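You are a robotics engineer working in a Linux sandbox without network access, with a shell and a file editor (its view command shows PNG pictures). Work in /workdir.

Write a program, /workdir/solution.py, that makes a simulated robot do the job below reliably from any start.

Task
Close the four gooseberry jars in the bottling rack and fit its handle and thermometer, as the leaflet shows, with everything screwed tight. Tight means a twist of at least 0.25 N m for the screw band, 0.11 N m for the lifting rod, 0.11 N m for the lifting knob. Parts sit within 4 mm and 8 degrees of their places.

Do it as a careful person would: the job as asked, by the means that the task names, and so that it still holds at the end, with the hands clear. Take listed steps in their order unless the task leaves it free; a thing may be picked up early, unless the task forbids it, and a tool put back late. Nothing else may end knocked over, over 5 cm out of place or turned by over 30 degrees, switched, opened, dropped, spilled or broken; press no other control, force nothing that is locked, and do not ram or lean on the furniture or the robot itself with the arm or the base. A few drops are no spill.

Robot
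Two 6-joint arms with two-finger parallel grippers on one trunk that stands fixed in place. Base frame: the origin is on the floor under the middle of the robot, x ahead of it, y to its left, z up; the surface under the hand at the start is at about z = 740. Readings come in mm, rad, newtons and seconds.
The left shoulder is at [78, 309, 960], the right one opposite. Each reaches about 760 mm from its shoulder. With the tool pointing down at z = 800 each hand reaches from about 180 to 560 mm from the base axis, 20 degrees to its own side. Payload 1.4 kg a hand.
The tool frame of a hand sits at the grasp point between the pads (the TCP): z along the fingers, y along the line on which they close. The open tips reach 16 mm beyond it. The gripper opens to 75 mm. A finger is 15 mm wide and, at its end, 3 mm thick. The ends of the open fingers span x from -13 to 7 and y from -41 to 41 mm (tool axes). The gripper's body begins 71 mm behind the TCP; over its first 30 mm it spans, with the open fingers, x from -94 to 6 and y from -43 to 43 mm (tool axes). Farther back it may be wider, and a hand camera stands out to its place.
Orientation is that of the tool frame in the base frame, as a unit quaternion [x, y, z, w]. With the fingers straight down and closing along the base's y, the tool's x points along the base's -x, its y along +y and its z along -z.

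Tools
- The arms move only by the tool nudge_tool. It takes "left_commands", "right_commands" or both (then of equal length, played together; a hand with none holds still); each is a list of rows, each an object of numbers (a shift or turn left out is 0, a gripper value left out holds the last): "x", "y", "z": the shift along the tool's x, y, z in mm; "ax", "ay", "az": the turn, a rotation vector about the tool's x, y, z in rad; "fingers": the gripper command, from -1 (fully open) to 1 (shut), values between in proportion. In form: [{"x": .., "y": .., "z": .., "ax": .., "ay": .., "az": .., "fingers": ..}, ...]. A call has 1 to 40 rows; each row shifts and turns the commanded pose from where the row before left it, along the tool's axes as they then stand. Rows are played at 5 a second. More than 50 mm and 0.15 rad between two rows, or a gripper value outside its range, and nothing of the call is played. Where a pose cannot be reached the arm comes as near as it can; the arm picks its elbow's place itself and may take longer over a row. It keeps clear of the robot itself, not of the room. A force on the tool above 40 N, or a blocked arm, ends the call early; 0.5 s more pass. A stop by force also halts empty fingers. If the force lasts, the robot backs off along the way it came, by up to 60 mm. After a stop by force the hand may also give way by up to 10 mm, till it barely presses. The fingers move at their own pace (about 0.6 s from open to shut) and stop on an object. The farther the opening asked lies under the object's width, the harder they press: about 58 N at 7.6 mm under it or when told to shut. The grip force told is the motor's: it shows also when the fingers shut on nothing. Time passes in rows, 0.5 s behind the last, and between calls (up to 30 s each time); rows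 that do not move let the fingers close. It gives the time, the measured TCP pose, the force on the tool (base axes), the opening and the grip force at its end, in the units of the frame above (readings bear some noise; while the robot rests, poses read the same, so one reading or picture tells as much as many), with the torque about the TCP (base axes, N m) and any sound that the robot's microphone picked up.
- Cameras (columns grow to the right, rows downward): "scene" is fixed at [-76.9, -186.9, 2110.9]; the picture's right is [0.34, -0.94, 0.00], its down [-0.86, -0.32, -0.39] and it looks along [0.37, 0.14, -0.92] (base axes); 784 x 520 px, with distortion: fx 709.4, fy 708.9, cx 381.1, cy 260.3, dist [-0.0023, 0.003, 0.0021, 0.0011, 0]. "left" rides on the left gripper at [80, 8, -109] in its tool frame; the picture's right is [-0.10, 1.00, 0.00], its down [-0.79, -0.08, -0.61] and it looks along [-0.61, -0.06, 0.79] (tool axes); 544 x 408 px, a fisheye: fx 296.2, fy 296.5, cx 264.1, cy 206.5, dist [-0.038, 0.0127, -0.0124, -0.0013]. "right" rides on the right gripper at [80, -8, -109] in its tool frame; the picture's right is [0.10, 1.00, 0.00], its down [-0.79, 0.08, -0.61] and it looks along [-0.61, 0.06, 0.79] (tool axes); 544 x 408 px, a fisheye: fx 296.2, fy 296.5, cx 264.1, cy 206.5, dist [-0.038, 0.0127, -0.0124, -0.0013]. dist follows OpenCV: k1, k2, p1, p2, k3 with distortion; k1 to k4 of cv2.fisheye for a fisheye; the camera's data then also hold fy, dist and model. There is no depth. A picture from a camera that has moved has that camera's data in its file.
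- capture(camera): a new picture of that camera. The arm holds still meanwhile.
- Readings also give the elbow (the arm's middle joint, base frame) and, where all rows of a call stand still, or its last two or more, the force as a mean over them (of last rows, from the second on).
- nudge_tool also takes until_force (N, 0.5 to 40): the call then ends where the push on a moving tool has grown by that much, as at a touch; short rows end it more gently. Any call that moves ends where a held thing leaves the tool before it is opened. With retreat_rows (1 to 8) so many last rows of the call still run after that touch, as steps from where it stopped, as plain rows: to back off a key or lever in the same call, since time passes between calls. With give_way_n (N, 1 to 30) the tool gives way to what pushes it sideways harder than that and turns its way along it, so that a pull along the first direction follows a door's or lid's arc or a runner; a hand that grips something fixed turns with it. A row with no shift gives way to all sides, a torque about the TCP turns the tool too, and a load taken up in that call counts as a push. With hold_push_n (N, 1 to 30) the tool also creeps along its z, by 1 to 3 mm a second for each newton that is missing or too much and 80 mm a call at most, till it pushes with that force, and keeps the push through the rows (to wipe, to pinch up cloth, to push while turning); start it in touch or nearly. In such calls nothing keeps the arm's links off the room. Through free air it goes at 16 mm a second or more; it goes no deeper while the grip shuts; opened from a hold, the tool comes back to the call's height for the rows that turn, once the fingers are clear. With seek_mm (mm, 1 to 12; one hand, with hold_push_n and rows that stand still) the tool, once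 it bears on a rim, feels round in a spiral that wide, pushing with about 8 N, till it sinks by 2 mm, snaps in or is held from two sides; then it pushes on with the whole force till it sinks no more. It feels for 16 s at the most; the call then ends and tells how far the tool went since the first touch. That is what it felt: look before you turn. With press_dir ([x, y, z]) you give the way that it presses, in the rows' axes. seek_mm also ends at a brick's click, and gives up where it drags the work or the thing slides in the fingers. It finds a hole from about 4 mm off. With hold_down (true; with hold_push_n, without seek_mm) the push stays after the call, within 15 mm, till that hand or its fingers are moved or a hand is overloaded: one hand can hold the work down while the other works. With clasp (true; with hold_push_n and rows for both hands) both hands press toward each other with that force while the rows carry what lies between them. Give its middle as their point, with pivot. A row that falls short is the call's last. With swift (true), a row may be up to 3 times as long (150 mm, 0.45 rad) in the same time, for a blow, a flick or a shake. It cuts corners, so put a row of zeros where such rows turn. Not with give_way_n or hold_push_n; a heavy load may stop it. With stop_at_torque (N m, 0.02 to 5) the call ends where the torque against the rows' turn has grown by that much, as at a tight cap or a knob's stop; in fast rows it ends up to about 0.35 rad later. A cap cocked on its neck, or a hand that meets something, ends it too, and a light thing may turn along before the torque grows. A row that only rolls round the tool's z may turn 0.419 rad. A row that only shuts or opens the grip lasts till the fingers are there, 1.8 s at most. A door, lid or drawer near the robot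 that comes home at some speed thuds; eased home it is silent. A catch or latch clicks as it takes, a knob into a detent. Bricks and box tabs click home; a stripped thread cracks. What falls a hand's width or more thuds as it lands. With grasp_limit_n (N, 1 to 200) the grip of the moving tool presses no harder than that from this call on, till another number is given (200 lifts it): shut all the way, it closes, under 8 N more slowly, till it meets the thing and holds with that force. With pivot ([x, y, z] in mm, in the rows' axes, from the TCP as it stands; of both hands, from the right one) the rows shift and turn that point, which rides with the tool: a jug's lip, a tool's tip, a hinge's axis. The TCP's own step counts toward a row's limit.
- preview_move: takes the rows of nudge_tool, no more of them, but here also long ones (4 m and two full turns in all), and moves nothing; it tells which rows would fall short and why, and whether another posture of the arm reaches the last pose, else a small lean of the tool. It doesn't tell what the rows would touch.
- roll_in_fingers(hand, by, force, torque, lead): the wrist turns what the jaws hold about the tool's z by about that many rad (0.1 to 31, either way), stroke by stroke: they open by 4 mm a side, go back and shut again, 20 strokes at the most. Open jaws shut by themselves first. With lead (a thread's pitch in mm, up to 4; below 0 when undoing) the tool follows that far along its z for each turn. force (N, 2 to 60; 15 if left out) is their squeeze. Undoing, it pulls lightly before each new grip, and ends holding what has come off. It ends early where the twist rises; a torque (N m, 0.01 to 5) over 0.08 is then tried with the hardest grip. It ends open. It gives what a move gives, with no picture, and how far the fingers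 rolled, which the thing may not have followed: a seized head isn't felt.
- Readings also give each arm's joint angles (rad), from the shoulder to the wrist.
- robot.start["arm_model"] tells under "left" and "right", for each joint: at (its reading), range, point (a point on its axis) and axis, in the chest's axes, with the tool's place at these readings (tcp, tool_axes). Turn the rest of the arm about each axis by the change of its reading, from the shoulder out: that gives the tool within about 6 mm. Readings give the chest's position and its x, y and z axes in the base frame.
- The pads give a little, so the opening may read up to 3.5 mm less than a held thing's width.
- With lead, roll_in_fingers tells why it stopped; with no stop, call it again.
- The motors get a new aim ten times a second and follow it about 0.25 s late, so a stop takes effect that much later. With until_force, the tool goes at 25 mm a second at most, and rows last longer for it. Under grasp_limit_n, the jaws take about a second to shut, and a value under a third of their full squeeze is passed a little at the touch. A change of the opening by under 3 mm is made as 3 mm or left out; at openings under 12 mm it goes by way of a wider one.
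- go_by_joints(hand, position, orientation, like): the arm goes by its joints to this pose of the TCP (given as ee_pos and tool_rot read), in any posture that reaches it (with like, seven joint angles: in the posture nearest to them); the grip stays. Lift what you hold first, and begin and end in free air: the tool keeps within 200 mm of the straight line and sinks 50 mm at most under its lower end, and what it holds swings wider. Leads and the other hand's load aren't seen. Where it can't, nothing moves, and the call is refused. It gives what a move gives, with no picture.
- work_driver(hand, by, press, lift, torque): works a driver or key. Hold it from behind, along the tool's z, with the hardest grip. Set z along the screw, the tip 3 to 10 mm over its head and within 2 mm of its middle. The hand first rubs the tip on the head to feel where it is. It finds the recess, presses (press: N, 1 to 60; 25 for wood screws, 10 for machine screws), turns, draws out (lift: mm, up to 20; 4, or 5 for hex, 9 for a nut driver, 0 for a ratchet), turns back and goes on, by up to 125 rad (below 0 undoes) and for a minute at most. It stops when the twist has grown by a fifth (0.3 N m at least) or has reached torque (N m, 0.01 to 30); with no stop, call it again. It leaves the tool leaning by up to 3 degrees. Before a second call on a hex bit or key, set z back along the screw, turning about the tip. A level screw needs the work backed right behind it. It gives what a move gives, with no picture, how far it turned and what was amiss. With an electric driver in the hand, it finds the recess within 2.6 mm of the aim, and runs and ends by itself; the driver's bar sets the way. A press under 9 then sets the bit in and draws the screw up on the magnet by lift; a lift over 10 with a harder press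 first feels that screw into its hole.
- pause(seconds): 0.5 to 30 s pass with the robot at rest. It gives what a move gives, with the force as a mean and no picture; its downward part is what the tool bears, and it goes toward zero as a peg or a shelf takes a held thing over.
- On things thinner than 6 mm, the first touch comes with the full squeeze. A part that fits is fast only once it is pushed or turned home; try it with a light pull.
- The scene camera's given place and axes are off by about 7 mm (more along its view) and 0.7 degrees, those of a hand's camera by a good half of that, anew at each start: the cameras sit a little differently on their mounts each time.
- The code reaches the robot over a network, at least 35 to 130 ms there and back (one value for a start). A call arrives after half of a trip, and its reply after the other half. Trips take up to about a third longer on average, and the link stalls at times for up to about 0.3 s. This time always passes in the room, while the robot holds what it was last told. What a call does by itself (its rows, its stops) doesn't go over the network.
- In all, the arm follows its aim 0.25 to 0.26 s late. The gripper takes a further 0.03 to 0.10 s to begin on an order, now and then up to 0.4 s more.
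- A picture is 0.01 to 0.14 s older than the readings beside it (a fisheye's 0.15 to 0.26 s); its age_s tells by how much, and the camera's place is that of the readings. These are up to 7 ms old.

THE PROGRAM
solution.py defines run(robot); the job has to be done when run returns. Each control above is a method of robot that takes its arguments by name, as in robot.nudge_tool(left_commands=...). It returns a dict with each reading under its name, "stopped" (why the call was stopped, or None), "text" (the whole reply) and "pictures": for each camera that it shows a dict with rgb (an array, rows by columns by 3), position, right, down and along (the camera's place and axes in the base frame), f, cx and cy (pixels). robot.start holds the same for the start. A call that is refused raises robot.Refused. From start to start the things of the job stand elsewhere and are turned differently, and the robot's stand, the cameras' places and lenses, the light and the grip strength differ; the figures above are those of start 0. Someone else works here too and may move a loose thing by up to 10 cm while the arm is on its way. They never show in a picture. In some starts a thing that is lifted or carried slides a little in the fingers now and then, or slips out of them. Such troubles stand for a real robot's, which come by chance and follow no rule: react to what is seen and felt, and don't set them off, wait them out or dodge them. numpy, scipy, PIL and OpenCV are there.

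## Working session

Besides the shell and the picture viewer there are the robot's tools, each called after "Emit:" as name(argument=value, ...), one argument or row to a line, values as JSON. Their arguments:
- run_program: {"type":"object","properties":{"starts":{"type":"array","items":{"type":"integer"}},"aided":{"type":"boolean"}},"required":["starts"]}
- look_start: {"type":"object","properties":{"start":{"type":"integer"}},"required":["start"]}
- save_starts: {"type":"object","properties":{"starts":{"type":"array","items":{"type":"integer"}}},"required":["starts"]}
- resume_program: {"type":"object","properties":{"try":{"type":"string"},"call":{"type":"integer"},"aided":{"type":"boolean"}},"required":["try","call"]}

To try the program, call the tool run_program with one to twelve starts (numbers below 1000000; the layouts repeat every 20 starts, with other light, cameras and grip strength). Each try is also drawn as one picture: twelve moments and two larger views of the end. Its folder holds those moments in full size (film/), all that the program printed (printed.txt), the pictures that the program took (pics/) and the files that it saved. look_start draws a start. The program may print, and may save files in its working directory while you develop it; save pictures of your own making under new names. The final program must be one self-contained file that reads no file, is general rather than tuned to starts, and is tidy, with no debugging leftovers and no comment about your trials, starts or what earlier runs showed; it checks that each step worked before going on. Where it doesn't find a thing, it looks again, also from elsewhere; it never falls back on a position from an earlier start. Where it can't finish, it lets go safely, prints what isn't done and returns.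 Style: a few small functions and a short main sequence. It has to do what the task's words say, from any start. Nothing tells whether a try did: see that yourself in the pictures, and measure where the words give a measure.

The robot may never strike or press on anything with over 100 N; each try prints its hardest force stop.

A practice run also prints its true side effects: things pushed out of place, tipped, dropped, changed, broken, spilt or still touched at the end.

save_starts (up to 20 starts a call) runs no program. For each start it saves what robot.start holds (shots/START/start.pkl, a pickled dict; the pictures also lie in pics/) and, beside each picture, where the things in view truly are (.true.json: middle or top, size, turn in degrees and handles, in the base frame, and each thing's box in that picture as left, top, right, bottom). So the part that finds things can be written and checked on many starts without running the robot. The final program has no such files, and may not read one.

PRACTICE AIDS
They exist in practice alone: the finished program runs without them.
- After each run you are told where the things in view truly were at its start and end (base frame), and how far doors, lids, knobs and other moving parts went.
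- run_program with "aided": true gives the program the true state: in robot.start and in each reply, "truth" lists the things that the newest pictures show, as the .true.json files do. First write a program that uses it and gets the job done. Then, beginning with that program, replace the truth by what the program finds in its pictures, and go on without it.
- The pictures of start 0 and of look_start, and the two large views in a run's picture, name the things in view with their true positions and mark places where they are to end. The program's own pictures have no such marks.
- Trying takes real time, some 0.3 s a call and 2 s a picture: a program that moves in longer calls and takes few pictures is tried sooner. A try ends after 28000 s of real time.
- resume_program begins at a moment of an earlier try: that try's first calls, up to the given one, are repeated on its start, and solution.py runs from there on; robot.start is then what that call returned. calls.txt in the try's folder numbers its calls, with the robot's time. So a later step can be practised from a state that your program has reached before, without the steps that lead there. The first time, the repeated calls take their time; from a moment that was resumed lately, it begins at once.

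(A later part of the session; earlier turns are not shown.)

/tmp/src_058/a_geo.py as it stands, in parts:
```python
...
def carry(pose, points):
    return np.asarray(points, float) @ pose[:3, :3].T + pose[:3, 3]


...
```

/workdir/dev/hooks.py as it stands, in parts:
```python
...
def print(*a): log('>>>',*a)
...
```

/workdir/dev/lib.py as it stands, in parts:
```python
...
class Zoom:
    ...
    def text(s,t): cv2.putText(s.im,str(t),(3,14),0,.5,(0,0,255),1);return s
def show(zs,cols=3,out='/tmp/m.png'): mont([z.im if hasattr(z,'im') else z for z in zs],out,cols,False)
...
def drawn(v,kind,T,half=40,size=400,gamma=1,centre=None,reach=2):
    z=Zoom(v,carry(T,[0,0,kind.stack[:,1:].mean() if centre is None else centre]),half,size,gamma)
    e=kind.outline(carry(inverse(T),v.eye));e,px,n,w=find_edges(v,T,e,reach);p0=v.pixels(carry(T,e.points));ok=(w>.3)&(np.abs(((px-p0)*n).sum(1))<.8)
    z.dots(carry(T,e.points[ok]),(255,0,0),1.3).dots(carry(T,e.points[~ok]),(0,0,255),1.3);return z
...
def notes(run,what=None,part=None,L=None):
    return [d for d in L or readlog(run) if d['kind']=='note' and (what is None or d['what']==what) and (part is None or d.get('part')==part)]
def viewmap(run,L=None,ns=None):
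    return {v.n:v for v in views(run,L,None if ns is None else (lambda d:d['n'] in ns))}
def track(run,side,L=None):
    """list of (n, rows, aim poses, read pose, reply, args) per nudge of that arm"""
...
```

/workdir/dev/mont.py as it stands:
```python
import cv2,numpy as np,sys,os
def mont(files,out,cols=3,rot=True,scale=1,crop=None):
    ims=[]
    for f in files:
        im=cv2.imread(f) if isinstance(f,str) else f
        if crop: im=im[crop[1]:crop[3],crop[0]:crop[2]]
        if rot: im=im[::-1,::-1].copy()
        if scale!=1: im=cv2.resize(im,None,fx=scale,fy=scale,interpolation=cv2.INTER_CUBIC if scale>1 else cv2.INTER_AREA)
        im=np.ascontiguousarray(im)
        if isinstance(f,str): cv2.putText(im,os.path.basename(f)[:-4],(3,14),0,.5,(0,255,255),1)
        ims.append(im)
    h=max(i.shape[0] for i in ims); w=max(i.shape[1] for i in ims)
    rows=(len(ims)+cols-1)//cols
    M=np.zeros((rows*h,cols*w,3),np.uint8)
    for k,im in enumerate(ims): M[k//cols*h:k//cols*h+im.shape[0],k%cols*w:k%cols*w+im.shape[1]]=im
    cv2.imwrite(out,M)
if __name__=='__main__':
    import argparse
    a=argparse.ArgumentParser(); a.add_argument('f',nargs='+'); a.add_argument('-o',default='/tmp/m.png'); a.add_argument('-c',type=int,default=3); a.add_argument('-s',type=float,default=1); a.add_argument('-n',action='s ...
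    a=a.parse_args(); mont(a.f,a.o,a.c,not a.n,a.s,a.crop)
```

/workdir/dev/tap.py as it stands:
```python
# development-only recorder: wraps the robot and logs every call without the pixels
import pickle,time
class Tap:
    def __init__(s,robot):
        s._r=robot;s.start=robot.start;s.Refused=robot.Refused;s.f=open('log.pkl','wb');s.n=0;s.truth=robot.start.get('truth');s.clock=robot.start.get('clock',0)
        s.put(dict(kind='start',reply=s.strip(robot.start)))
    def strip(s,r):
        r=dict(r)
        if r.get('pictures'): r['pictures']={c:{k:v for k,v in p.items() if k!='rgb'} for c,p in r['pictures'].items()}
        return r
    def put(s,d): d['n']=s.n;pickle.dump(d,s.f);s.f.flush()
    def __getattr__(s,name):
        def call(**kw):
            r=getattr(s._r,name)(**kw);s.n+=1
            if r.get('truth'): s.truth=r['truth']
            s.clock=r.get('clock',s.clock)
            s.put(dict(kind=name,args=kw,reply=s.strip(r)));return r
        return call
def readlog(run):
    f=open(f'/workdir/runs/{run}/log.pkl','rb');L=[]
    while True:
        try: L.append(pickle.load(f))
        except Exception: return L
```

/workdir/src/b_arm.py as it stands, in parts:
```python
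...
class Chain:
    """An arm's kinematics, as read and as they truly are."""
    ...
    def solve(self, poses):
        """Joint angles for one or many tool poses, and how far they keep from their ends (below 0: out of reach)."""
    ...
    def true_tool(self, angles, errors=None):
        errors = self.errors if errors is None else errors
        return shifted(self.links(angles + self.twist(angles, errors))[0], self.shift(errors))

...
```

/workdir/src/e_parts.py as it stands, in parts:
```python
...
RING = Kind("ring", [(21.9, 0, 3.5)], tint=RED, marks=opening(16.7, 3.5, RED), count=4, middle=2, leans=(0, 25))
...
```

```bash
cd /workdir; cat > /tmp/a.py <<'E'
from lib import *
run='059_start53';L=readlog(run);VM=viewmap(run,L,{396,398,415});st=[d for d in notes(run,'seated',L=L) if d['n']==398][0];P=st['pose']
ch=Chain(L[0]['reply'],'right');ch.errors=VM[398].errors
for n,aims,rd,r,a in track(run,'right',L):
    if 397<=n<=414:
        T=ch.true_tool(ch.solve(rd)[0]);print(n,len(aims)-1,'tips',carry(T,[1,0,15.5])-P[:3,3],'roll',round(np.degrees(T[2,1]),1),'w',r['right_gripper_width'],r['right_grasp_force'],'el',r['right_joint angles'][3],r['right_contact_force'])
print(P[:3,3],[t['centre'] for t in VM[398].truth if 'ring' in t['name']])
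show([drawn(VM[n],RING,P,60,450).text(n) for n in(396,398,415)],3)
E
dev/py /tmp/a.py
```

```text
397 11 tips [-1.5   1.36 11.49] roll 0.7 w 63.6 0.0 el 0.874 [1.4, 1.8, 0.3]
399 1 tips [-0.46  2.17 10.24] roll 0.4 w 63.6 0.0 el 0.887 [-1.6, -1.5, -0.2]
400 2 tips [0.21 2.27 5.21] roll -0.2 w 63.6 0.1 el 0.916 [1.7, 0.6, 0.7]
401 2 tips [1.69 2.95 0.36] roll -0.4 w 63.6 0.0 el 0.925 [0.7, 0.5, 0.6]
402 3 tips [-0.56  1.9  -7.62] roll 0.3 w 63.6 0.1 el 0.937 [-3.3, -0.7, -0.2]
403 2 tips [ 1.71  3.03 -7.62] roll 0.1 w 63.6 0.0 el 0.923 [1.7, 0.4, 0.6]
404 2 tips [ 0.31  1.64 -7.93] roll 0.5 w 63.6 0.1 el 0.923 [-2.0, -1.9, -1.4]
405 2 tips [ 0.12  1.41 -9.13] roll 0.3 w 63.6 0.1 el 0.937 [1.9, 1.9, 0.1]
406 2 tips [-1.64  3.35 -3.82] roll 0.2 w 40.6 10.3 el 0.946 [-4.7, -2.9, -1.2]
407 2 tips [-1.96  2.53 -4.09] roll 0.3 w 63.8 0.0 el 0.946 [-3.5, -1.0, -0.9]
408 13 tips [ 2.98  3.01 -4.61] roll 0.3 w 63.8 0.1 el 1.234 [-0.3, -0.8, 0.5]
409 2 tips [-0.14  1.29 -8.52] roll 0.0 w 63.8 0.1 el 1.246 [0.9, 0.4, 0.1]
410 2 tips [ 2.92  3.16 -6.48] roll 0.1 w 63.8 0.0 el 1.223 [-1.4, -1.5, -0.9]
411 2 tips [ 2.6   2.24 -7.79] roll -0.2 w 42.8 12.2 el 1.227 [-0.1, -1.2, -0.1]
412 3 tips [ 2.79  1.85 -7.99] roll -0.2 w 63.8 0.0 el 1.227 [-0.7, -1.8, 0.3]
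413 2 tips [ 1.83  1.28 -0.27] roll -0.2 w 63.8 0.0 el 1.21 [-3.4, -2.7, -1.1]
414 4 tips [ 1.1   0.98 30.57] roll -0.4 w 63.8 0.1 el 1.126 [-0.1, -0.2, -1.7]
[504.36  -9.77 818.05] [[503.0, -109.0, 820.0], [505.0, -15.0, 820.0], [486.0, 135.0, 764.0], [560.0, 135.0, 764.0]]
```

View /tmp/m.png

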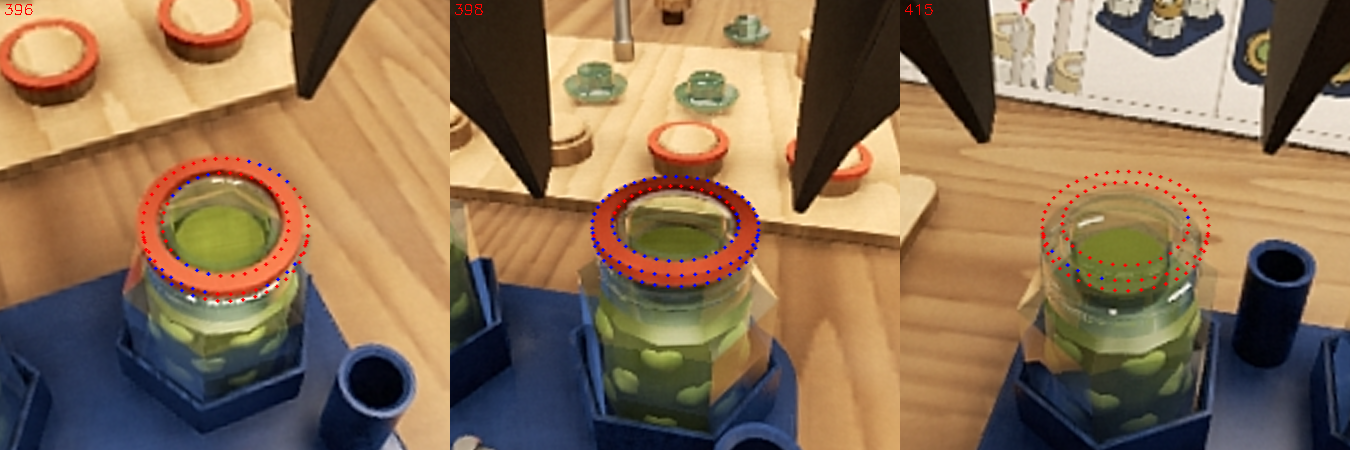

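```bash
cd /workdir && wc -l src/* && cat src/g_plan.py src/h_look.py
```

```text
   95 src/a_geo.py
  260 src/b_arm.py
   69 src/c_hand.py
  168 src/c_view.py
  193 src/d_rack.py
   93 src/e_parts.py
  271 src/f_find.py
  170 src/g_plan.py
  207 src/h_look.py
  255 src/i_work.py
   84 src/j_job.py
 1865 total


# ---------------------------------------------------------------- grasps and free ways

PAD = (1, 0, 11)
TIGHT = 30


class Hold:
    """A way to grip a part: the point of its axis at a height comes to lie at a point of the tool (pad).

    The fingers open to release when they let go; with a roll (degrees) one of them is lower than the other."""

    def __init__(self, height, width, force, opening, pitches=range(-20, 61, 5), pad=PAD, yaws=np.arange(0, 360, 7.5),
                 release=None, roll=0):
        self.height, self.width, self.force, self.opening, self.pad = height, width, force, opening, np.array(pad, float)
        self.yaws, self.release = np.array(yaws), release or opening
        axes = np.array([[pointing(yaw, pitch) for yaw in self.yaws] for pitch in pitches]) @ turn([np.radians(roll), 0, 0])
        self.grasps = frame(height * UP - axes @ self.pad, axes)


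# A ring is pinched by its wall. Its puck fills its hole, so there one fingertip goes under the overhang and lifts it.
WALL = Hold(0.5, 5.4, 10, 22, pad=(1.5, -19.3, 15), release=11)
SCOOPS = [Hold(0, 5.2, 10, 22, (-10, -5, 0, 5, 10), (1, -side * 11.3, 24), release=16, roll=side * 35) for side in (-1, 1)]
NECK = Hold(-3, 43.3, 10, 64)
HOLDS = {  # the first one serves to fit the part
    JAR: [Hold(33, 51.7, 30, 72, yaws=range(0, 360, 60)), Hold(60, 43.2, 200, 57, range(-70, 71, 10)),
          Hold(24, 51.7, 200, 68, range(-130, 131, 10), yaws=range(0, 360, 60)),
          Hold(18, 59.5, 200, 72, range(-130, 131, 10), yaws=range(30, 360, 60))],
    RING: [WALL, *SCOOPS],
    LID: [Hold(18.5, 23.5, 20, 37)],
    BAND: [Hold(15, 51, 25, 70)],
    THERMOMETER: [Hold(131, 16.5, 30, 34), Hold(85, 12.6, 30, 30, range(-90, 91, 10))],
    ROD: [Hold(96, 19.5, 30, 38), Hold(60, 11.6, 30, 30, range(-90, 91, 10))],
    KNOB: [Hold(21, 36.7, 25, 56), Hold(7, 20.7, 30, 38, range(100, 261, 5))]}


def off_body(points):
    """How far points are from the trunk and from the shoulders' columns."""
    x, y, z = np.moveaxis(points, -1, 0)
    return np.minimum(np.maximum(x - 170, z - 844), np.hypot(np.hypot(x - 60, np.abs(y) - 300), np.maximum(z - 912, 0)) - 95)


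def clearance(poses, shape, things):
    """How far a shape (points in the tool's frame) keeps from things, boards and robot in each pose, up to 40 mm."""
    points = hand_points(poses, shape)
    gaps = np.minimum(points[..., 2] - np.where(shape[:, 2] > -5, TABLE - 6, BOARD), np.minimum(off_body(points), 40))
    for thing in things:
        hull = carry(thing.pose, thing.kind.hull)
        near = ((points > hull.min(0) - 40) & (points < hull.max(0) + 40)).all(-1)
        gaps[near] = np.minimum(gaps[near], thing.covers(points[near]))
    return (gaps - 3 * (shape[:, 2] < -30)).min(-1)


def strain(arm, poses, shape, things, rise=0, spare=12):
    """How awkward tool poses are: near the joints' ends, near things, or leaning; over TIGHT they may touch, at inf they will not do."""
    angles, room = arm.chain.readings_for(poses)
    room = np.minimum(room, arm.chain.readings_for(shifted(poses, rise * UP))[1] + 0.02) if rise else room
    room = np.minimum(room, np.minimum((poses[..., 0, 3] - 205) / 100, 1.3 - arm.outward * angles[..., 0]))
    clear = np.full(room.shape, -9.0)
    clear[room > 0.03] = clearance(poses[room > 0.03], shape, things)
    cost = (6 * np.maximum(0.4 - room, 0) + 3 * np.maximum(1 - clear / spare, 0) ** 2 + 2 * np.arccos(-poses[..., 2, 2].clip(-1, 1)) ** 2
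            + 0.3 * angles[..., 5] ** 2 + 0.5 * (angles[..., 4] - np.pi / 2) ** 2)
    return np.where(clear > spare / 6 - 6, cost + TIGHT * (clear < spare / 6) * (1 + spare / 30 - clear / 5), np.inf)


def reachable(arm, pose, elbow=0):
    """The pose, drawn in toward the shoulder as far as it has to be, or till the elbow is bent that much."""
    poses = shifted(pose, np.arange(0, 240, 3)[:, None] * unit((arm.chain.points[0] - pose[:3, 3]) * [1, 1, 0]))
    angles, room = arm.chain.readings_for(poses)
    return poses[np.argmax((room > 0.03) & (angles[:, 2] > elbow))]


def over(pose, height):
    """A tool pose drawn back upward, in the plane between its fingers, by one height or by many."""
    return shifted(pose, np.multiply.outer(height, unit(UP - pose[2, 1] * pose[:3, 1])))


def ascent(arm, posture, level):
    """Postures that lead from one up to a level, or as far as the arm gets."""
    start = arm.chain.true_tool(posture)
    poses = [reachable(arm, pose, min(posture[2] - 0.05, BENT)) for pose in line(start, over(start, level - start[2, 3]), 22)
             if pose[2, 3] > start[2, 3] + 5]
    angles, room = arm.chain.readings_for(np.array([start, *poses]))
    return np.vstack([posture, angles[1:][np.minimum.accumulate(room[1:] > 0)]])


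def ways(arm, goal):
    """Lists of postures that lead to a goal: the direct one, then ever higher ones."""
    end = arm.postures([goal])[0]
    yield arm.swing_path(arm.angles, end)
    for level in np.arange(min(arm.pose[2, 3], goal[2, 3]) + 25, TABLE + 330, 25):
        rise, fall = ascent(arm, arm.angles, level), ascent(arm, end, level)[::-1]
        yield np.vstack([rise[1:], arm.swing_path(rise[-1], fall[0]), fall[1:]])


def travel(scene, arm, goal, width=None, **options):
    """Take the hand and what it holds to a pose, by the lowest way that keeps clear."""
    shape = np.vstack([hand_shape(arm.width), arm.shape(width or OPEN)])
    things = [thing for thing in scene.things if thing is not arm.load]
    best = None
    for path in ways(arm, reachable(arm, goal)):
        steps = np.vstack([arm.angles, path])
        poses = arm.chain.true_tool(np.vstack([steps, (steps[1:] + steps[:-1]) / 2]))
        clear = clearance(poses, shape, things)
        needs = [clear[end] - 2 + 0.1 * np.linalg.norm(poses[:, :3, 3] - poses[end, :3, 3], axis=1) for end in (0, len(path))]
        lack = (np.minimum(np.minimum(*needs), 22) - clear).max()
        best = min(best or (np.inf,), (lack, path), key=lambda way: way[0])
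        if lack < 0:
            break
    if not arm.follow_angles(best[1], width=width, **options):
        raise Trouble(f"the {arm.side} hand was stopped on its way")


class Leg:
    """An arm's best way to take a part from one pose to another in a hold."""

    def __init__(self, arm, hold, end, takes, puts):
        self.arm, self.hold, self.end = arm, hold, end
        costs = takes.min(1) + puts.min(1)
        self.cost, self.grasp = costs.min(), hold.grasps[costs.argmin(), takes[costs.argmin()].argmin()]


def cheapest(legs):
    return min(legs, key=lambda leg: leg.cost)


def strains(scene, arm, hold, pose, thing, rise):
    """The strain of each of a hold's grasps, with the part at a pose; those that have failed there count more."""
    poses = pose @ hold.grasps
    costs = strain(arm, poses, hand_shape(hold.opening), scene.around(Thing(thing.kind, pose), thing), rise)
    for failed in arm.tried:
        costs = costs + 2 * np.exp(-((poses - failed)[..., :3, :] ** 2 * [4, 4, 4, 0.002]).sum((-1, -2)))
    return costs


def fitter(scene, thing, seat):
    """A function that gives the best leg from any pose of a part to its seat."""
    hold, rise = HOLDS[thing.kind][0], seat.fitting.depth + 6
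    puts = {arm: strains(scene, arm, hold, seat.pose, thing, rise) for arm in scene.arms}
    return lambda pose: cheapest(Leg(arm, hold, seat.pose, strains(scene, arm, hold, pose, thing, 0.7 * rise), puts[arm]) for arm in puts)


def free_spots(scene, thing):
    """Some plain places with room for a part, well apart from each other, those nearest to it first."""
    room = np.min([other.covers(scene.spots + 10 * UP) for other in scene.things if other is not thing], 0)
    spots = []
    for spot in sorted(scene.spots[room > min(60, np.median(room))], key=lambda spot: np.linalg.norm(spot - thing.place)):
        if all(np.linalg.norm(spot - other) > 70 for other in spots):
            spots.append(spot)
    return spots


def rest_poses(kind, spots):
    """Pairs of poses for a part at some spots, were they on a board: as it is let go, and as it settles."""
    return [[resting(kind, axes, spot + axes @ UP * (kind.middle - kind.bulk[-1, 2] / 2), BOARD) for axes in pair]
            for spot in spots for leans in kind.rests.items() for pair in zip(*(attitudes(lean, 8) for lean in leans))]


def relay_legs(scene, thing, holds, onward):
    """First legs to places on the table; those cost less from which the part can be taken on to its seat."""
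    takes = {(arm, hold): strains(scene, arm, hold, thing.pose, thing, 15) for arm in scene.arms for hold in holds}
    legs = []
    for end, settled in rest_poses(thing.kind, free_spots(scene, thing)[:10]):
        firsts = [Leg(arm, hold, end, costs, strains(scene, arm, hold, end, thing, 25)) for (arm, hold), costs in takes.items()
                  if costs.min() < np.inf]
        if firsts and cheapest(firsts).cost < np.inf:
            legs.append(cheapest(firsts))
            legs[-1].cost += min(onward(settled).cost, 2 * TIGHT) + np.linalg.norm(end[:3, 3] - thing.place) / 300
    return legs


# ---------------------------------------------------------------- keeping track of things

class Missing(Trouble):
    """A part is not where it was thought to be."""


class Scene:
    """The arms, the rack, the loose parts, the things that stay where they are, and plain spots on the table."""

    def __init__(self, robot):
        self.arms = [Arm(robot, side) for side in ("left", "right")]
        self.rack, self.loose, self.fixed, self.ruled_out, self.spots = None, [], [], [], None

    @property
    def things(self):
        return self.loose + self.fixed

    def under(self, thing):
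        """The fixed things on a part's axis."""
        return [other for other in self.fixed if np.hypot(*(other.place - thing.place)[:2]) < 3]

    def around(self, thing, *spared):
        return [other for other in self.things if other not in (*self.under(thing), thing, *spared)]

    def nearer_arm(self, place):
        return min(self.arms, key=lambda arm: np.linalg.norm(place - arm.chain.points[0]))

    def note_stand(self, thing):
        """Keep track of the puck or the holder that a part is on."""
        stand, level = STANDS.get(thing.kind, (None, 0))
        if lean(thing.pose) < 3 and abs(thing.pose[2, 3] - level) < 3:
            others = [other for other in self.fixed if other.kind is not stand or np.hypot(*(other.place - thing.place)[:2]) > 35]
            self.fixed = others + [Thing(stand, thing.pose)]

    def rack_outline(self, eye):
        jars = [thing.place for thing in self.fixed if thing.kind is JAR]
        return rack_outline(eye, [np.argmin(np.linalg.norm(carry(self.rack, POCKETS) - jar, axis=1)) for jar in jars])

    def park(self, but=None):
        for arm in self.arms:
            pose = frame([230, arm.outward * 480, TABLE + 230], pointing(arm.outward * 20))
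            if arm is not but and np.linalg.norm(gap(arm.pose, pose)) > 40:
                travel(self, arm, pose)


def survey(scene, arm):
    """Views of the arm's half of the table, from above all that stands on it."""
    side, views = arm.outward, []
    scene.park(but=arm)
    for reach, pitch, angle in [(375, 5, a) for a in (40, 13, -13, -40)] + [(260, -10, a) for a in (-48, -15, 20, 55)]:
        place = arm.chain.points[0] + spin(side * angle) @ [reach, 0, 0]
        travel(scene, arm, frame([*place[:2], TABLE + 235], pointing(0.8 * side * angle, pitch)), width=OPEN, rest=1)
        views.append(arm.look())
    return views


def take_stock(scene, views):
    """Add the parts that are unaccounted for to the scene."""
    wanted = {kind: kind.count - sum(thing.kind is kind for thing in scene.things) for kind in KINDS}
    for thing in find_things(views, scene.rack, wanted, scene.things, scene.ruled_out):
        scene.loose.append(thing)
        scene.note_stand(thing)
    scene.spots = plain_spots(views)


def get_bearings(scene):
    """Calibrate both arms on the rack and find all the parts."""
    views, sightings = [], {}
    for arm in scene.arms:
        seen = survey(scene, arm)
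        scene.rack = learn_arm(arm, seen, sightings)
        views += seen
    for view in views:
        view.place()
    scene.fixed = [Thing(kind, scene.rack @ frame(place))
                   for kind, place in [(POCKET, pocket) for pocket in POCKETS] + [(TUBE, SLEEVE), (STUD, 0 * UP)]]
    take_stock(scene, views)


def stations(scene, arm, place, distances=(185, 220, 270)):
    """Two poses from which the camera has a free view of a place, from near by and from different sides."""
    axes = np.array([pointing(bearing(arm, place) + yaw, pitch) for yaw in range(-60, 61, 15) for pitch in range(-10, 51, 10)])
    poses = np.concatenate([aimed(arm, place, axes, distance) for distance in distances])
    sights = (poses @ arm.chain.mount)[:, :3, 3] - place
    things = [thing for thing in scene.things if thing is not arm.load]
    costs = strain(arm, poses, arm.shape(), things, spare=40) + np.linalg.norm(sights, axis=1) / 40
    if costs.min() == np.inf:
        raise Trouble(f"the {arm.side} camera cannot be brought to look at {np.round(place)}")
    for thing in things:
        if np.hypot(*(thing.place - place)[:2]) > 20:
            costs += np.maximum(22 - thing.covers(place + sights[:, None] * np.linspace(0.2, 1, 12)[:, None]).min(1), 0) / 5
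    apart = np.linalg.norm(unit(sights)[:, None] - unit(sights), axis=2)
    pair = np.unravel_index(np.argmin(costs[:, None] + costs + 12 * np.maximum(0.55 - apart, 0)), apart.shape)
    return sorted(poses[list(pair)], key=lambda pose: np.linalg.norm(gap(arm.pose, pose) * [1, 1, 1, 150, 150, 150]))


def look_closely(scene, arm, place, *distances):
    views = []
    scene.park(but=arm)
    for pose in stations(scene, arm, place, *distances):
        travel(scene, arm, pose, width=None if arm.load else OPEN, rest=1)
        views.append(check_load(arm) if arm.load else arm.look())
    return views


def find_rack(scene, arm):
    """Look for the rack, which may have been moved, and move all that is in it along."""
    views = look_closely(scene, arm, scene.rack[:3, 3], (300, 350, 400))
    fits = []
    for view in views:
        for guess in (scene.rack, frame(rack_guess(view)[1][:3, 3], scene.rack[:3, :3])):
            pose = spot_rack(view, guess, 30, range(-30, 31, 6), outline=scene.rack_outline).pose
            level = frame(view.ground(view.pixels(pose[:3, 3]), TABLE), spin(heading(pose)))
            fits.append(fit_pose(views, level, scene.rack_outline, [8, 8, 0.3, 0.02, 0.02, 4], (8, 6, 4, 3, 2, 2)))
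    best = max(fits, key=lambda fit: fit.count)
    if best.share < 0.5:
        raise Trouble("the rack is not to be seen")
    for thing in scene.things:
        if in_rack(scene.rack, thing.place) and thing is not arm.load:
            thing.pose = best.pose @ inverse(scene.rack) @ thing.pose
    scene.rack = best.pose


def turn_to_flats(views, pose):
    """A jar's pose, turned about its axis to where its six sides show."""
    poses = [pose @ frame(axes=spin(yaw)) for yaw in range(-30, 30, 3)]
    return poses[np.argmax([np.max(slide(views, FLATS, pose)) for pose in poses])]


def refine(views, thing, spread):
    """Fit a part's pose to views; returns how well the last of them shows it."""
    thing.pose = fit_pose(views, thing.pose, thing.kind.outline, spread, (5, 4, 3, 2, 2), thing.kind.middle * UP).pose
    return likeness(views[-1:], thing.kind, thing.pose)


def inspect(scene, arm, thing):
    """Look at a loose part from near by and measure its pose; returns the views."""
    views = look_closely(scene, arm, thing.place)
    poses = [thing.pose] + starts(thing.kind, thing.place, thing.pose[2, 3] if in_rack(scene.rack, thing.place) else TABLE + 8)
    score, pose = best_match(views, thing.kind, poses)
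    if score < (0.235 if thing.kind is JAR or in_rack(scene.rack, thing.place) else 0.19):
        raise Missing(f"the {thing.kind.name} is not where it was")
    thing.pose = turn_to_flats(views, pose) if thing.kind is JAR and lean(pose) < 45 else pose
    scene.note_stand(thing)
    return views


def centred(held, hold):
    """A part's pose in the tool's frame after the fingers have closed on it."""
    grasp = inverse(min(hold.grasps.reshape(-1, 4, 4), key=lambda grasp: -np.trace(held[:3, :3] @ grasp[:3, :3])))
    tilt = np.arctan2(np.cross(grasp[:3, 2], held[:3, 2])[1], grasp[:3, 2] @ held[:3, 2])
    point = carry(held, hold.height * UP) * [1, 0, 1] + hold.pad * [0, 1, 0]
    return frame(point, turn([0, tilt, 0]) @ grasp[:3, :3]) @ frame(-hold.height * UP)


def seen_in_hand(arm, view, sinking):
    """The held part's pose in the tool's frame: it may have sunk in the fingers, and a ring swings about its wall."""
    own, kind = copy.copy(view), arm.load.kind
    own.pose = arm.chain.true_mount()
    if arm.hold is WALL:
        fits = [fit_pose([own], shifted(arm.held, [x, 0, 0]), kind.outline, [2, 0.7, 1.2, 4, 4, 0.4]) for x in range(-6, 7, 2)]
        return max(fits, key=lambda fit: fit.count).pose
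    depths = np.arange(sinking + 1)
    shifts = -np.outer(depths, arm.pose[2, :3] * [1, 0, 1])
    start = shifted(arm.held, shifts[np.argmax(slide([own], kind, arm.held, shifts) - 0.004 * depths)])
    return fit_pose([own], start, kind.outline, [0.6, 0.3, 0.6, 0.4, 0.8, 0.4], (4, 3, 2, 2), arm.hold.height * UP).pose


def check_load(arm, sinking=12):
    """Feel whether the part is still in the fingers and see how far it has slid; returns the view, with the part masked."""
    thing, view = arm.load, arm.look()
    arm.check_grip()
    if thing.kind is not JAR:
        arm.held = seen_in_hand(arm, view, sinking)
    thing.pose = arm.pose @ arm.held
    hide(view, carry(thing.pose, thing.kind.hull), 2)
    return view


def rack_moved(scene, view):
    """Whether a view shows that the rack is not where it is thought to be."""
    fit = fit_pose([view], scene.rack, scene.rack_outline, [2, 2, 0.7, 0.1, 0.1, 0.5], (5, 4, 3, 2, 2))
    return fit.share < 0.45 and fit.count > 25 * fit.share


def aim_at(scene, views, seat):
    """Correct a seat's pose by what views show of the things that the part goes on."""
    base = seat.base
    if base.kind in (POCKET, STUD, TUBE):
        fit = fit_pose(views, scene.rack, scene.rack_outline, [1.5, 1.5, 0.7, 0.1, 0.1, 0.3], (5, 4, 3, 2, 2))
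        pose = fit.pose @ inverse(scene.rack) @ base.pose
    else:
        fit = fit_pose(views, base.pose, base.kind.outline, [1, 1, 0.4, 0.1, 0.1, 0.1], (5, 4, 3, 2, 2), base.kind.middle * UP)
        pose = fit.pose
    seat.shift = (pose - base.pose)[:3, 3] * (fit.share > 0.3)


def check_seated(arm, thing, least=0.24):
    """Look whether a part is where it was put."""
    views = [arm.look()]
    guesses = thing.pose, best_shift(views, thing.kind, thing.pose, block(range(-4, 5), range(-4, 5), [0]))[1]
    fits = [fit_pose(views, pose, thing.kind.outline, [1.5, 1.5, 0.7, 1, 1, 1], pivot=thing.kind.middle * UP) for pose in guesses]
    pose = max(fits, key=lambda fit: fit.count).pose
    if plainness(views, thing.kind, pose) < least:
        raise Trouble(f"the {thing.kind.name} does not seem to sit right")
```

```bash
cd /workdir && cat src/i_work.py src/j_job.py
```

```text
# ---------------------------------------------------------------- handling the parts

class Fitting:
    """How a part goes on its base: the height of its foot when let go, how far it sinks in on the way there,
    how much farther it is screwed, by about what angle, and the twist at which the screwing ends."""

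    def __init__(self, base, height, depth, thread=0, angle=0, twist=0):
        self.base, self.height, self.depth, self.thread, self.angle, self.twist = base, height, depth, thread, angle, twist


FITTINGS = {JAR: Fitting(POCKET, 8, 20), RING: Fitting(JAR, 70, 3), LID: Fitting(JAR, 65, 8),
            BAND: Fitting(JAR, 64, 12, 6, 555, 0.35), THERMOMETER: Fitting(TUBE, 8, 42),
            ROD: Fitting(STUD, 27, 6, 7.5, 2150, 0.2), KNOB: Fitting(ROD, 116.5, 4.5, 7.5, 2150, 0.2)}
TRIES = [(0, 0), (1.5, 0), (-1.5, 0), (0, 1.5), (0, -1.5), (3, 0), (-3, 0), (1.8, 1.8), (-1.8, -1.8), (1.8, -1.8), (-1.8, 1.8)]
ASIDE = (0, 4.5)


class Seat:
    """The place where a part belongs."""

    def __init__(self, kind, base):
        self.kind, self.base, self.fitting, self.shift = kind, base, FITTINGS[kind], np.zeros(3)

    @property
    def pose(self):
        return shifted(self.base.pose @ frame(self.fitting.height * UP), self.shift)

    def has(self, thing):
        miss = thing.place - Thing(self.kind, self.pose).place
        return np.hypot(*miss[:2]) < 5 and -5 - self.fitting.thread < miss[2] < 4.5 and lean(thing.pose) < 8


def hover(thing, hold):
    """How far over a grasp the fingertips are clear of the part."""
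    return max(thing.top - carry(thing.pose, hold.height * UP)[2] + 15, 25)


def approach(arm, goal):
    """Bring the open fingers down round a part."""
    arm.glide(over(goal, 19), step=12)
    arm.lower(over(goal, [12, 5.5, 0]))
    arm.settle(goal, 1.2, 3)


def reach_for(scene, arm, thing, hold, grasp, views):
    """Go over a part, make sure that it is still there, and lower the fingers round it."""
    scene.park(but=arm)
    travel(scene, arm, over(thing.pose @ grasp, hover(thing, hold)), width=hold.opening, rest=1)
    views = [view for view in views if view.chain is arm.chain] + [arm.look()]
    refine(views, thing, STANDING if lean(thing.pose) < 0.1 else [2] * 6)
    if refine(views[-1:], thing, [0.7, 0.7, 0.4, 0.01, 0.01, 0.01]) < 0.01:
        raise Trouble(f"the {thing.kind.name} is no longer under the hand")
    goal = thing.pose @ grasp
    approach(arm, over(goal, 3) if hold is WALL else goal)
    if hold is WALL:
        arm.glide(over(goal, -2), step=4)


def take(scene, leg, thing, views):
    arm, hold = leg.arm, leg.hold
    arm.tried.append(thing.pose @ leg.grasp)
    reach_for(scene, arm, thing, hold, leg.grasp, views)
    arm.grip(0, grasp_limit_n=hold.force)
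    held = centred(inverse(arm.pose) @ thing.pose, hold)
    if hold in SCOOPS:
        arm.glide(shifted(arm.pose, 14 * UP), step=4, rest=2)
    if abs(arm.width - hold.width) > 2.5:
        let_go(arm, hold)
        raise Trouble(f"the fingers did not get the {thing.kind.name}")
    arm.load, arm.hold, arm.held = thing, hold, held
    check_load(arm, 0)
    arm.glide(over(arm.pose, 40 if thing.kind is THERMOMETER else 14), step=8)
    arm.glide(reachable(arm, shifted(arm.pose, 12 * UP)), rest=1)
    arm.check_grip()
    arm.tried.pop()


def let_go(arm, hold):
    """Open the fingers and draw them up clear of the part."""
    arm.follow([arm.pose], width=hold.release, rest=2, grasp_limit_n=200)
    arm.load = None
    arm.glide(over(arm.pose, 12), step=8)
    arm.glide(reachable(arm, over(arm.pose, 35)), step=15, width=OPEN if hold is WALL else None, rest=1)


def carry_over(scene, arm, end, height, rise):
    """Bring the held part to that height over a pose; returns how it is to be turned there, and a view from there."""
    spins = frame(axes=np.array([spin(yaw) for yaw in arm.hold.yaws]))
    goals = end @ spins @ inverse(arm.held)
    things = scene.around(Thing(arm.load.kind, end), arm.load)
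    costs = [strain(arm, goals, hand_shape(arm.hold.opening), things, height) for height in (rise, 0)]
    costs = np.minimum(costs[0], costs[1] + TIGHT / 2)
    if costs.min() == np.inf:
        raise Trouble(f"the {arm.load.kind.name} cannot be put down as it is held")
    travel(scene, arm, shifted(goals[costs.argmin()], height * UP), rest=1)
    return spins[costs.argmin()], check_load(arm)


def press(arm, goal, height):
    """Lower the hand softly toward a height over a goal; returns the height that it has got to."""
    arm.glide(shifted(goal, height * UP), step=4, rest=1)
    return arm.pose[2, 3] - goal[2, 3]


def push_home(arm, goal, depth, by_touch):
    """Lower a part into its seat; where it stops on the rim, lift it and try a little to the side.

    A seat too shallow to tell by the height alone is told by a first touch beside it."""
    rim, first = None if by_touch else depth, True
    for offset in [ASIDE] * by_touch + TRIES + [ASIDE] * by_touch:
        aim = shifted(goal, spin(heading(goal)) @ [*offset, 0])
        arm.glide(shifted(aim, (depth + (17 if first else 11)) * UP), step=12, rest=1)
        arm.lower(shifted(aim, np.outer(depth + np.array([10, 4] if first else [4]), UP)))
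        height, first = press(arm, aim, max(depth - 8, -3)), False
        if -3 < depth - 8 and height < depth - 4:
            height = press(arm, aim, -3)
        arm.check_grip()
        rim = max(height, rim or 0) if by_touch else rim
        if height < rim - max(depth / 2, 2.3):
            return
        arm.glide(shifted(arm.pose, (aim[2, 3] + depth + 5 - arm.pose[2, 3]) * UP), step=8)
    raise Trouble(f"the {arm.load.kind.name} does not go in")


def put_in(scene, arm, seat):
    thing, depth = arm.load, seat.fitting.depth
    height = max(depth + 32, max(other.top for other in scene.fixed if other.kind in (POCKET, JAR, LID)) + 12 - seat.pose[2, 3])
    turned, view = carry_over(scene, arm, seat.pose, height, depth + 8)
    if rack_moved(scene, view):
        find_rack(scene, arm)
        turned, view = carry_over(scene, arm, seat.pose, height, depth + 8)
    aim_at(scene, [view], seat)
    goal = seat.pose @ turned @ inverse(arm.held)
    if thing.kind is RING:
        arm.glide(shifted(goal, 20 * UP), step=12, rest=1)
        arm.lower(shifted(goal, np.outer([13, 7], UP)))
        press(arm, goal, 0)
    else:
        push_home(arm, goal, depth, thing.kind in (ROD, KNOB))
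    thing.pose = seat.pose
    let_go(arm, arm.hold)


def put_down(scene, arm, end):
    """Lower the held part till it rests on the table or on a board, and let go."""
    thing = arm.load
    goal = end @ carry_over(scene, arm, end, 30, 25)[0] @ inverse(arm.held)
    arm.lower(shifted(goal, np.outer([18, 7], UP)))
    for height in (-5, -10, -15):
        if press(arm, goal, height) > height + 3:
            break
    thing.pose = arm.pose @ arm.held
    let_go(arm, arm.hold)


def widest_stroke(scene, thing, hold, pose):
    """An arm and its tool poses for a long, easy, clockwise turn about a part."""
    best = (np.inf,)
    for arm in scene.arms:
        costs = worst = strains(scene, arm, hold, pose, thing, 12)
        for count in range(2, 26):
            worst = np.maximum(worst, np.roll(costs, count - 1, 1))
            pitch, first = np.unravel_index(worst.argmin(), worst.shape)
            if worst.min() + 40 / count < best[0]:
                best = worst.min() + 40 / count, arm, pose @ hold.grasps[pitch, first - np.arange(count)]
    if best[0] == np.inf:
        raise Trouble(f"no hand can turn the {thing.kind.name}")
    return best[1:]


def reach_round(scene, thing, hold, pose):
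    """Lower the open fingers of either hand round a seated part that is to end at a pose; returns the arm and its stroke."""
    arm, poses = widest_stroke(scene, thing, hold, pose)
    scene.park(but=arm)
    travel(scene, arm, over(poses[0], hover(thing, hold) + (thing.pose - pose)[2, 3]), width=hold.opening, rest=1)
    check_seated(arm, thing)
    approach(arm, poses[0])
    return arm, poses


def centre_ring(scene, thing):
    """Close the fingers lightly round the jar's neck from two sides: that pushes the ring over the lip."""
    arm, poses = reach_round(scene, thing, NECK, thing.pose)
    arm.grip(0, grasp_limit_n=NECK.force)
    arm.follow([arm.pose], width=NECK.opening, rest=1)
    arm.follow(poses[1:13], rest=1)
    arm.settle(poses[:13][-1], 1.5, 2)
    arm.grip(0)
    width = arm.width
    let_go(arm, NECK)
    if abs(width - NECK.width) > 2.5:
        raise Trouble("the ring does not go over the lip")
    check_seated(arm, thing, 0.36)


def stroke(arm, poses, hold, twist):
    """Grip, turn till the twist has grown by that much, and go back open; returns the angle turned and whether it has."""
    arm.settle(poses[0], 1.5, 2)
    arm.grip(0, grasp_limit_n=200)
    if abs(arm.width - hold.width) > 3.5:
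        let_go(arm, hold)
        raise Trouble("the part to be screwed is not between the fingers")
    stopped = not arm.follow(shifted(poses[1:], (arm.pose[2, 3] - poses[0, 2, 3] - 2) * UP), stop_at_torque=twist)
    reached = np.argmin([np.linalg.norm(gap(arm.pose, pose)[3:]) for pose in poses])
    arm.follow([arm.pose], width=hold.opening - 4, rest=1)
    arm.follow(poses[reached::-1])
    return reached * hold.yaws[1], stopped


def tighten(scene, thing, seat):
    """Screw a part down till strokes in a row end at its twist: two, or more where that comes early."""
    hold, fitting = HOLDS[thing.kind][0], seat.fitting
    end = shifted(seat.pose, -fitting.thread * UP)
    arm, poses = reach_round(scene, thing, hold, end)
    total, stops = 0, 0
    while stops < (2 if total > 0.8 * fitting.angle else 4) and total < fitting.angle + 900:
        angle, stopped = stroke(arm, poses, hold, fitting.twist)
        total, stops = total + angle + 5, stops + 1 if stopped else 0
    thing.pose = end
    let_go(arm, hold)
    if stops < 2:
        raise Trouble(f"the {thing.kind.name} does not get tight")
    check_seated(arm, thing)


def next_leg(scene, thing, seat):
    """The leg to a part's seat; where there is none, or where a ring is still on its puck, one to a place on the table."""
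    onward = fitter(scene, thing, seat)
    leg, holds = onward(thing.pose), HOLDS[thing.kind]
    if thing.kind is RING and thing.pose[2, 3] > BOARD + 6 and not in_rack(scene.rack, thing.place):
        leg.cost, holds = np.inf, SCOOPS if lean(thing.pose) < 12 else holds
    elif thing.kind is RING:
        holds = [WALL]
    return leg if leg.cost < TIGHT else cheapest([leg] + relay_legs(scene, thing, holds, onward))


def bring(scene, thing, seat):
    """Take a part one step nearer to its seat; True once it is in."""
    leg = next_leg(scene, thing, seat)
    views = inspect(scene, leg.arm if leg.cost < np.inf else scene.nearer_arm(thing.place), thing)
    if seat.has(thing):
        thing.pose = seat.pose
        return True
    leg = next_leg(scene, thing, seat)
    if leg.cost == np.inf:
        raise Trouble(f"no hand can take the {thing.kind.name}")
    take(scene, leg, thing, views)
    if not in_rack(scene.rack, leg.end[:3, 3]):
        put_down(scene, leg.arm, leg.end)
        return False
    put_in(scene, leg.arm, seat)
    check_seated(leg.arm, thing)
    return True


# ---------------------------------------------------------------- the job

def search_again(scene):
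    """Look over the whole table for the parts that are unaccounted for."""
    views = [view for arm in scene.arms for view in survey(scene, arm)]
    scene.loose = [thing for thing in scene.loose if likeness(nearest_views(views, thing.place, 4), thing.kind, thing.pose) > 0.03]
    take_stock(scene, views)


def easiest(scene, seat):
    """The loose part that is best brought to a seat; one that lies on its side comes first, while there is room."""
    if sum(thing.kind is seat.kind for thing in scene.things) < seat.kind.count:
        search_again(scene)
    things = [thing for thing in scene.loose if thing.kind is seat.kind]
    if not things:
        scene.ruled_out.clear()
        raise Trouble(f"no {seat.kind.name} is to be seen")
    return min(things, key=lambda thing: next_leg(scene, thing, seat).cost - TIGHT * (lean(thing.pose) > 45))


def free_hands(scene):
    """Put down what a hand still holds; what has slipped out lies somewhere under the hand."""
    for arm in scene.arms:
        if arm.holding:
            ends = [end for end, _ in rest_poses(arm.load.kind, free_spots(scene, arm.load)[:6])]
            shape, spins = arm.shape(), frame(axes=np.array([spin(yaw) for yaw in arm.hold.yaws]))
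            put_down(scene, arm, min(ends, key=lambda end: strain(arm, end @ spins @ inverse(arm.held), shape, [], 25).min()))
        elif arm.load:
            pose = arm.pose @ arm.held
            arm.load.pose = resting(arm.load.kind, pose[:3, :3], carry(pose, arm.load.kind.middle * UP), BOARD)
            arm.load = None


def install(scene, seat):
    """Fetch a part, fit it and screw it tight; what goes wrong is tried again."""
    thing, troubled = None, False
    for _ in range(20):
        try:
            if troubled:
                free_hands(scene)
                if thing and in_rack(scene.rack, thing.place):
                    find_rack(scene, scene.nearer_arm(thing.place))
            thing, troubled = thing or easiest(scene, seat), False
            if bring(scene, thing, seat):
                if seat.fitting.twist:
                    tighten(scene, thing, seat)
                elif thing.kind is RING:
                    centre_ring(scene, thing)
                scene.loose.remove(thing)
                scene.fixed.append(thing)
                return
        except Trouble as trouble:
            print(f"Trying again: {trouble}.")
            troubled = True
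            if isinstance(trouble, Missing):
                scene.loose.remove(thing)
                scene.ruled_out.append(thing)
                thing = None
    raise Trouble(f"a {seat.kind.name} could not be fitted")


def clear_away(scene):
    """Leave the hands empty and out of the way."""
    try:
        free_hands(scene)
        scene.park()
    except Trouble as trouble:
        print(f"The hands are not clear: {trouble}.")


def run(robot):
    scene = Scene(robot)
    try:
        get_bearings(scene)
        for kind in KINDS:
            for base in [thing for thing in scene.fixed if thing.kind is FITTINGS[kind].base]:
                install(scene, Seat(kind, base))
        print("All done.")
    except (Trouble, robot.Refused) as trouble:
        lacking = {kind.name: kind.count - sum(thing.kind is kind for thing in scene.fixed) for kind in KINDS}
        print(f"Not finished: {trouble}. Still to be fitted:", ", ".join(f"{n} x {name}" for name, n in lacking.items() if n))
    clear_away(scene)
```

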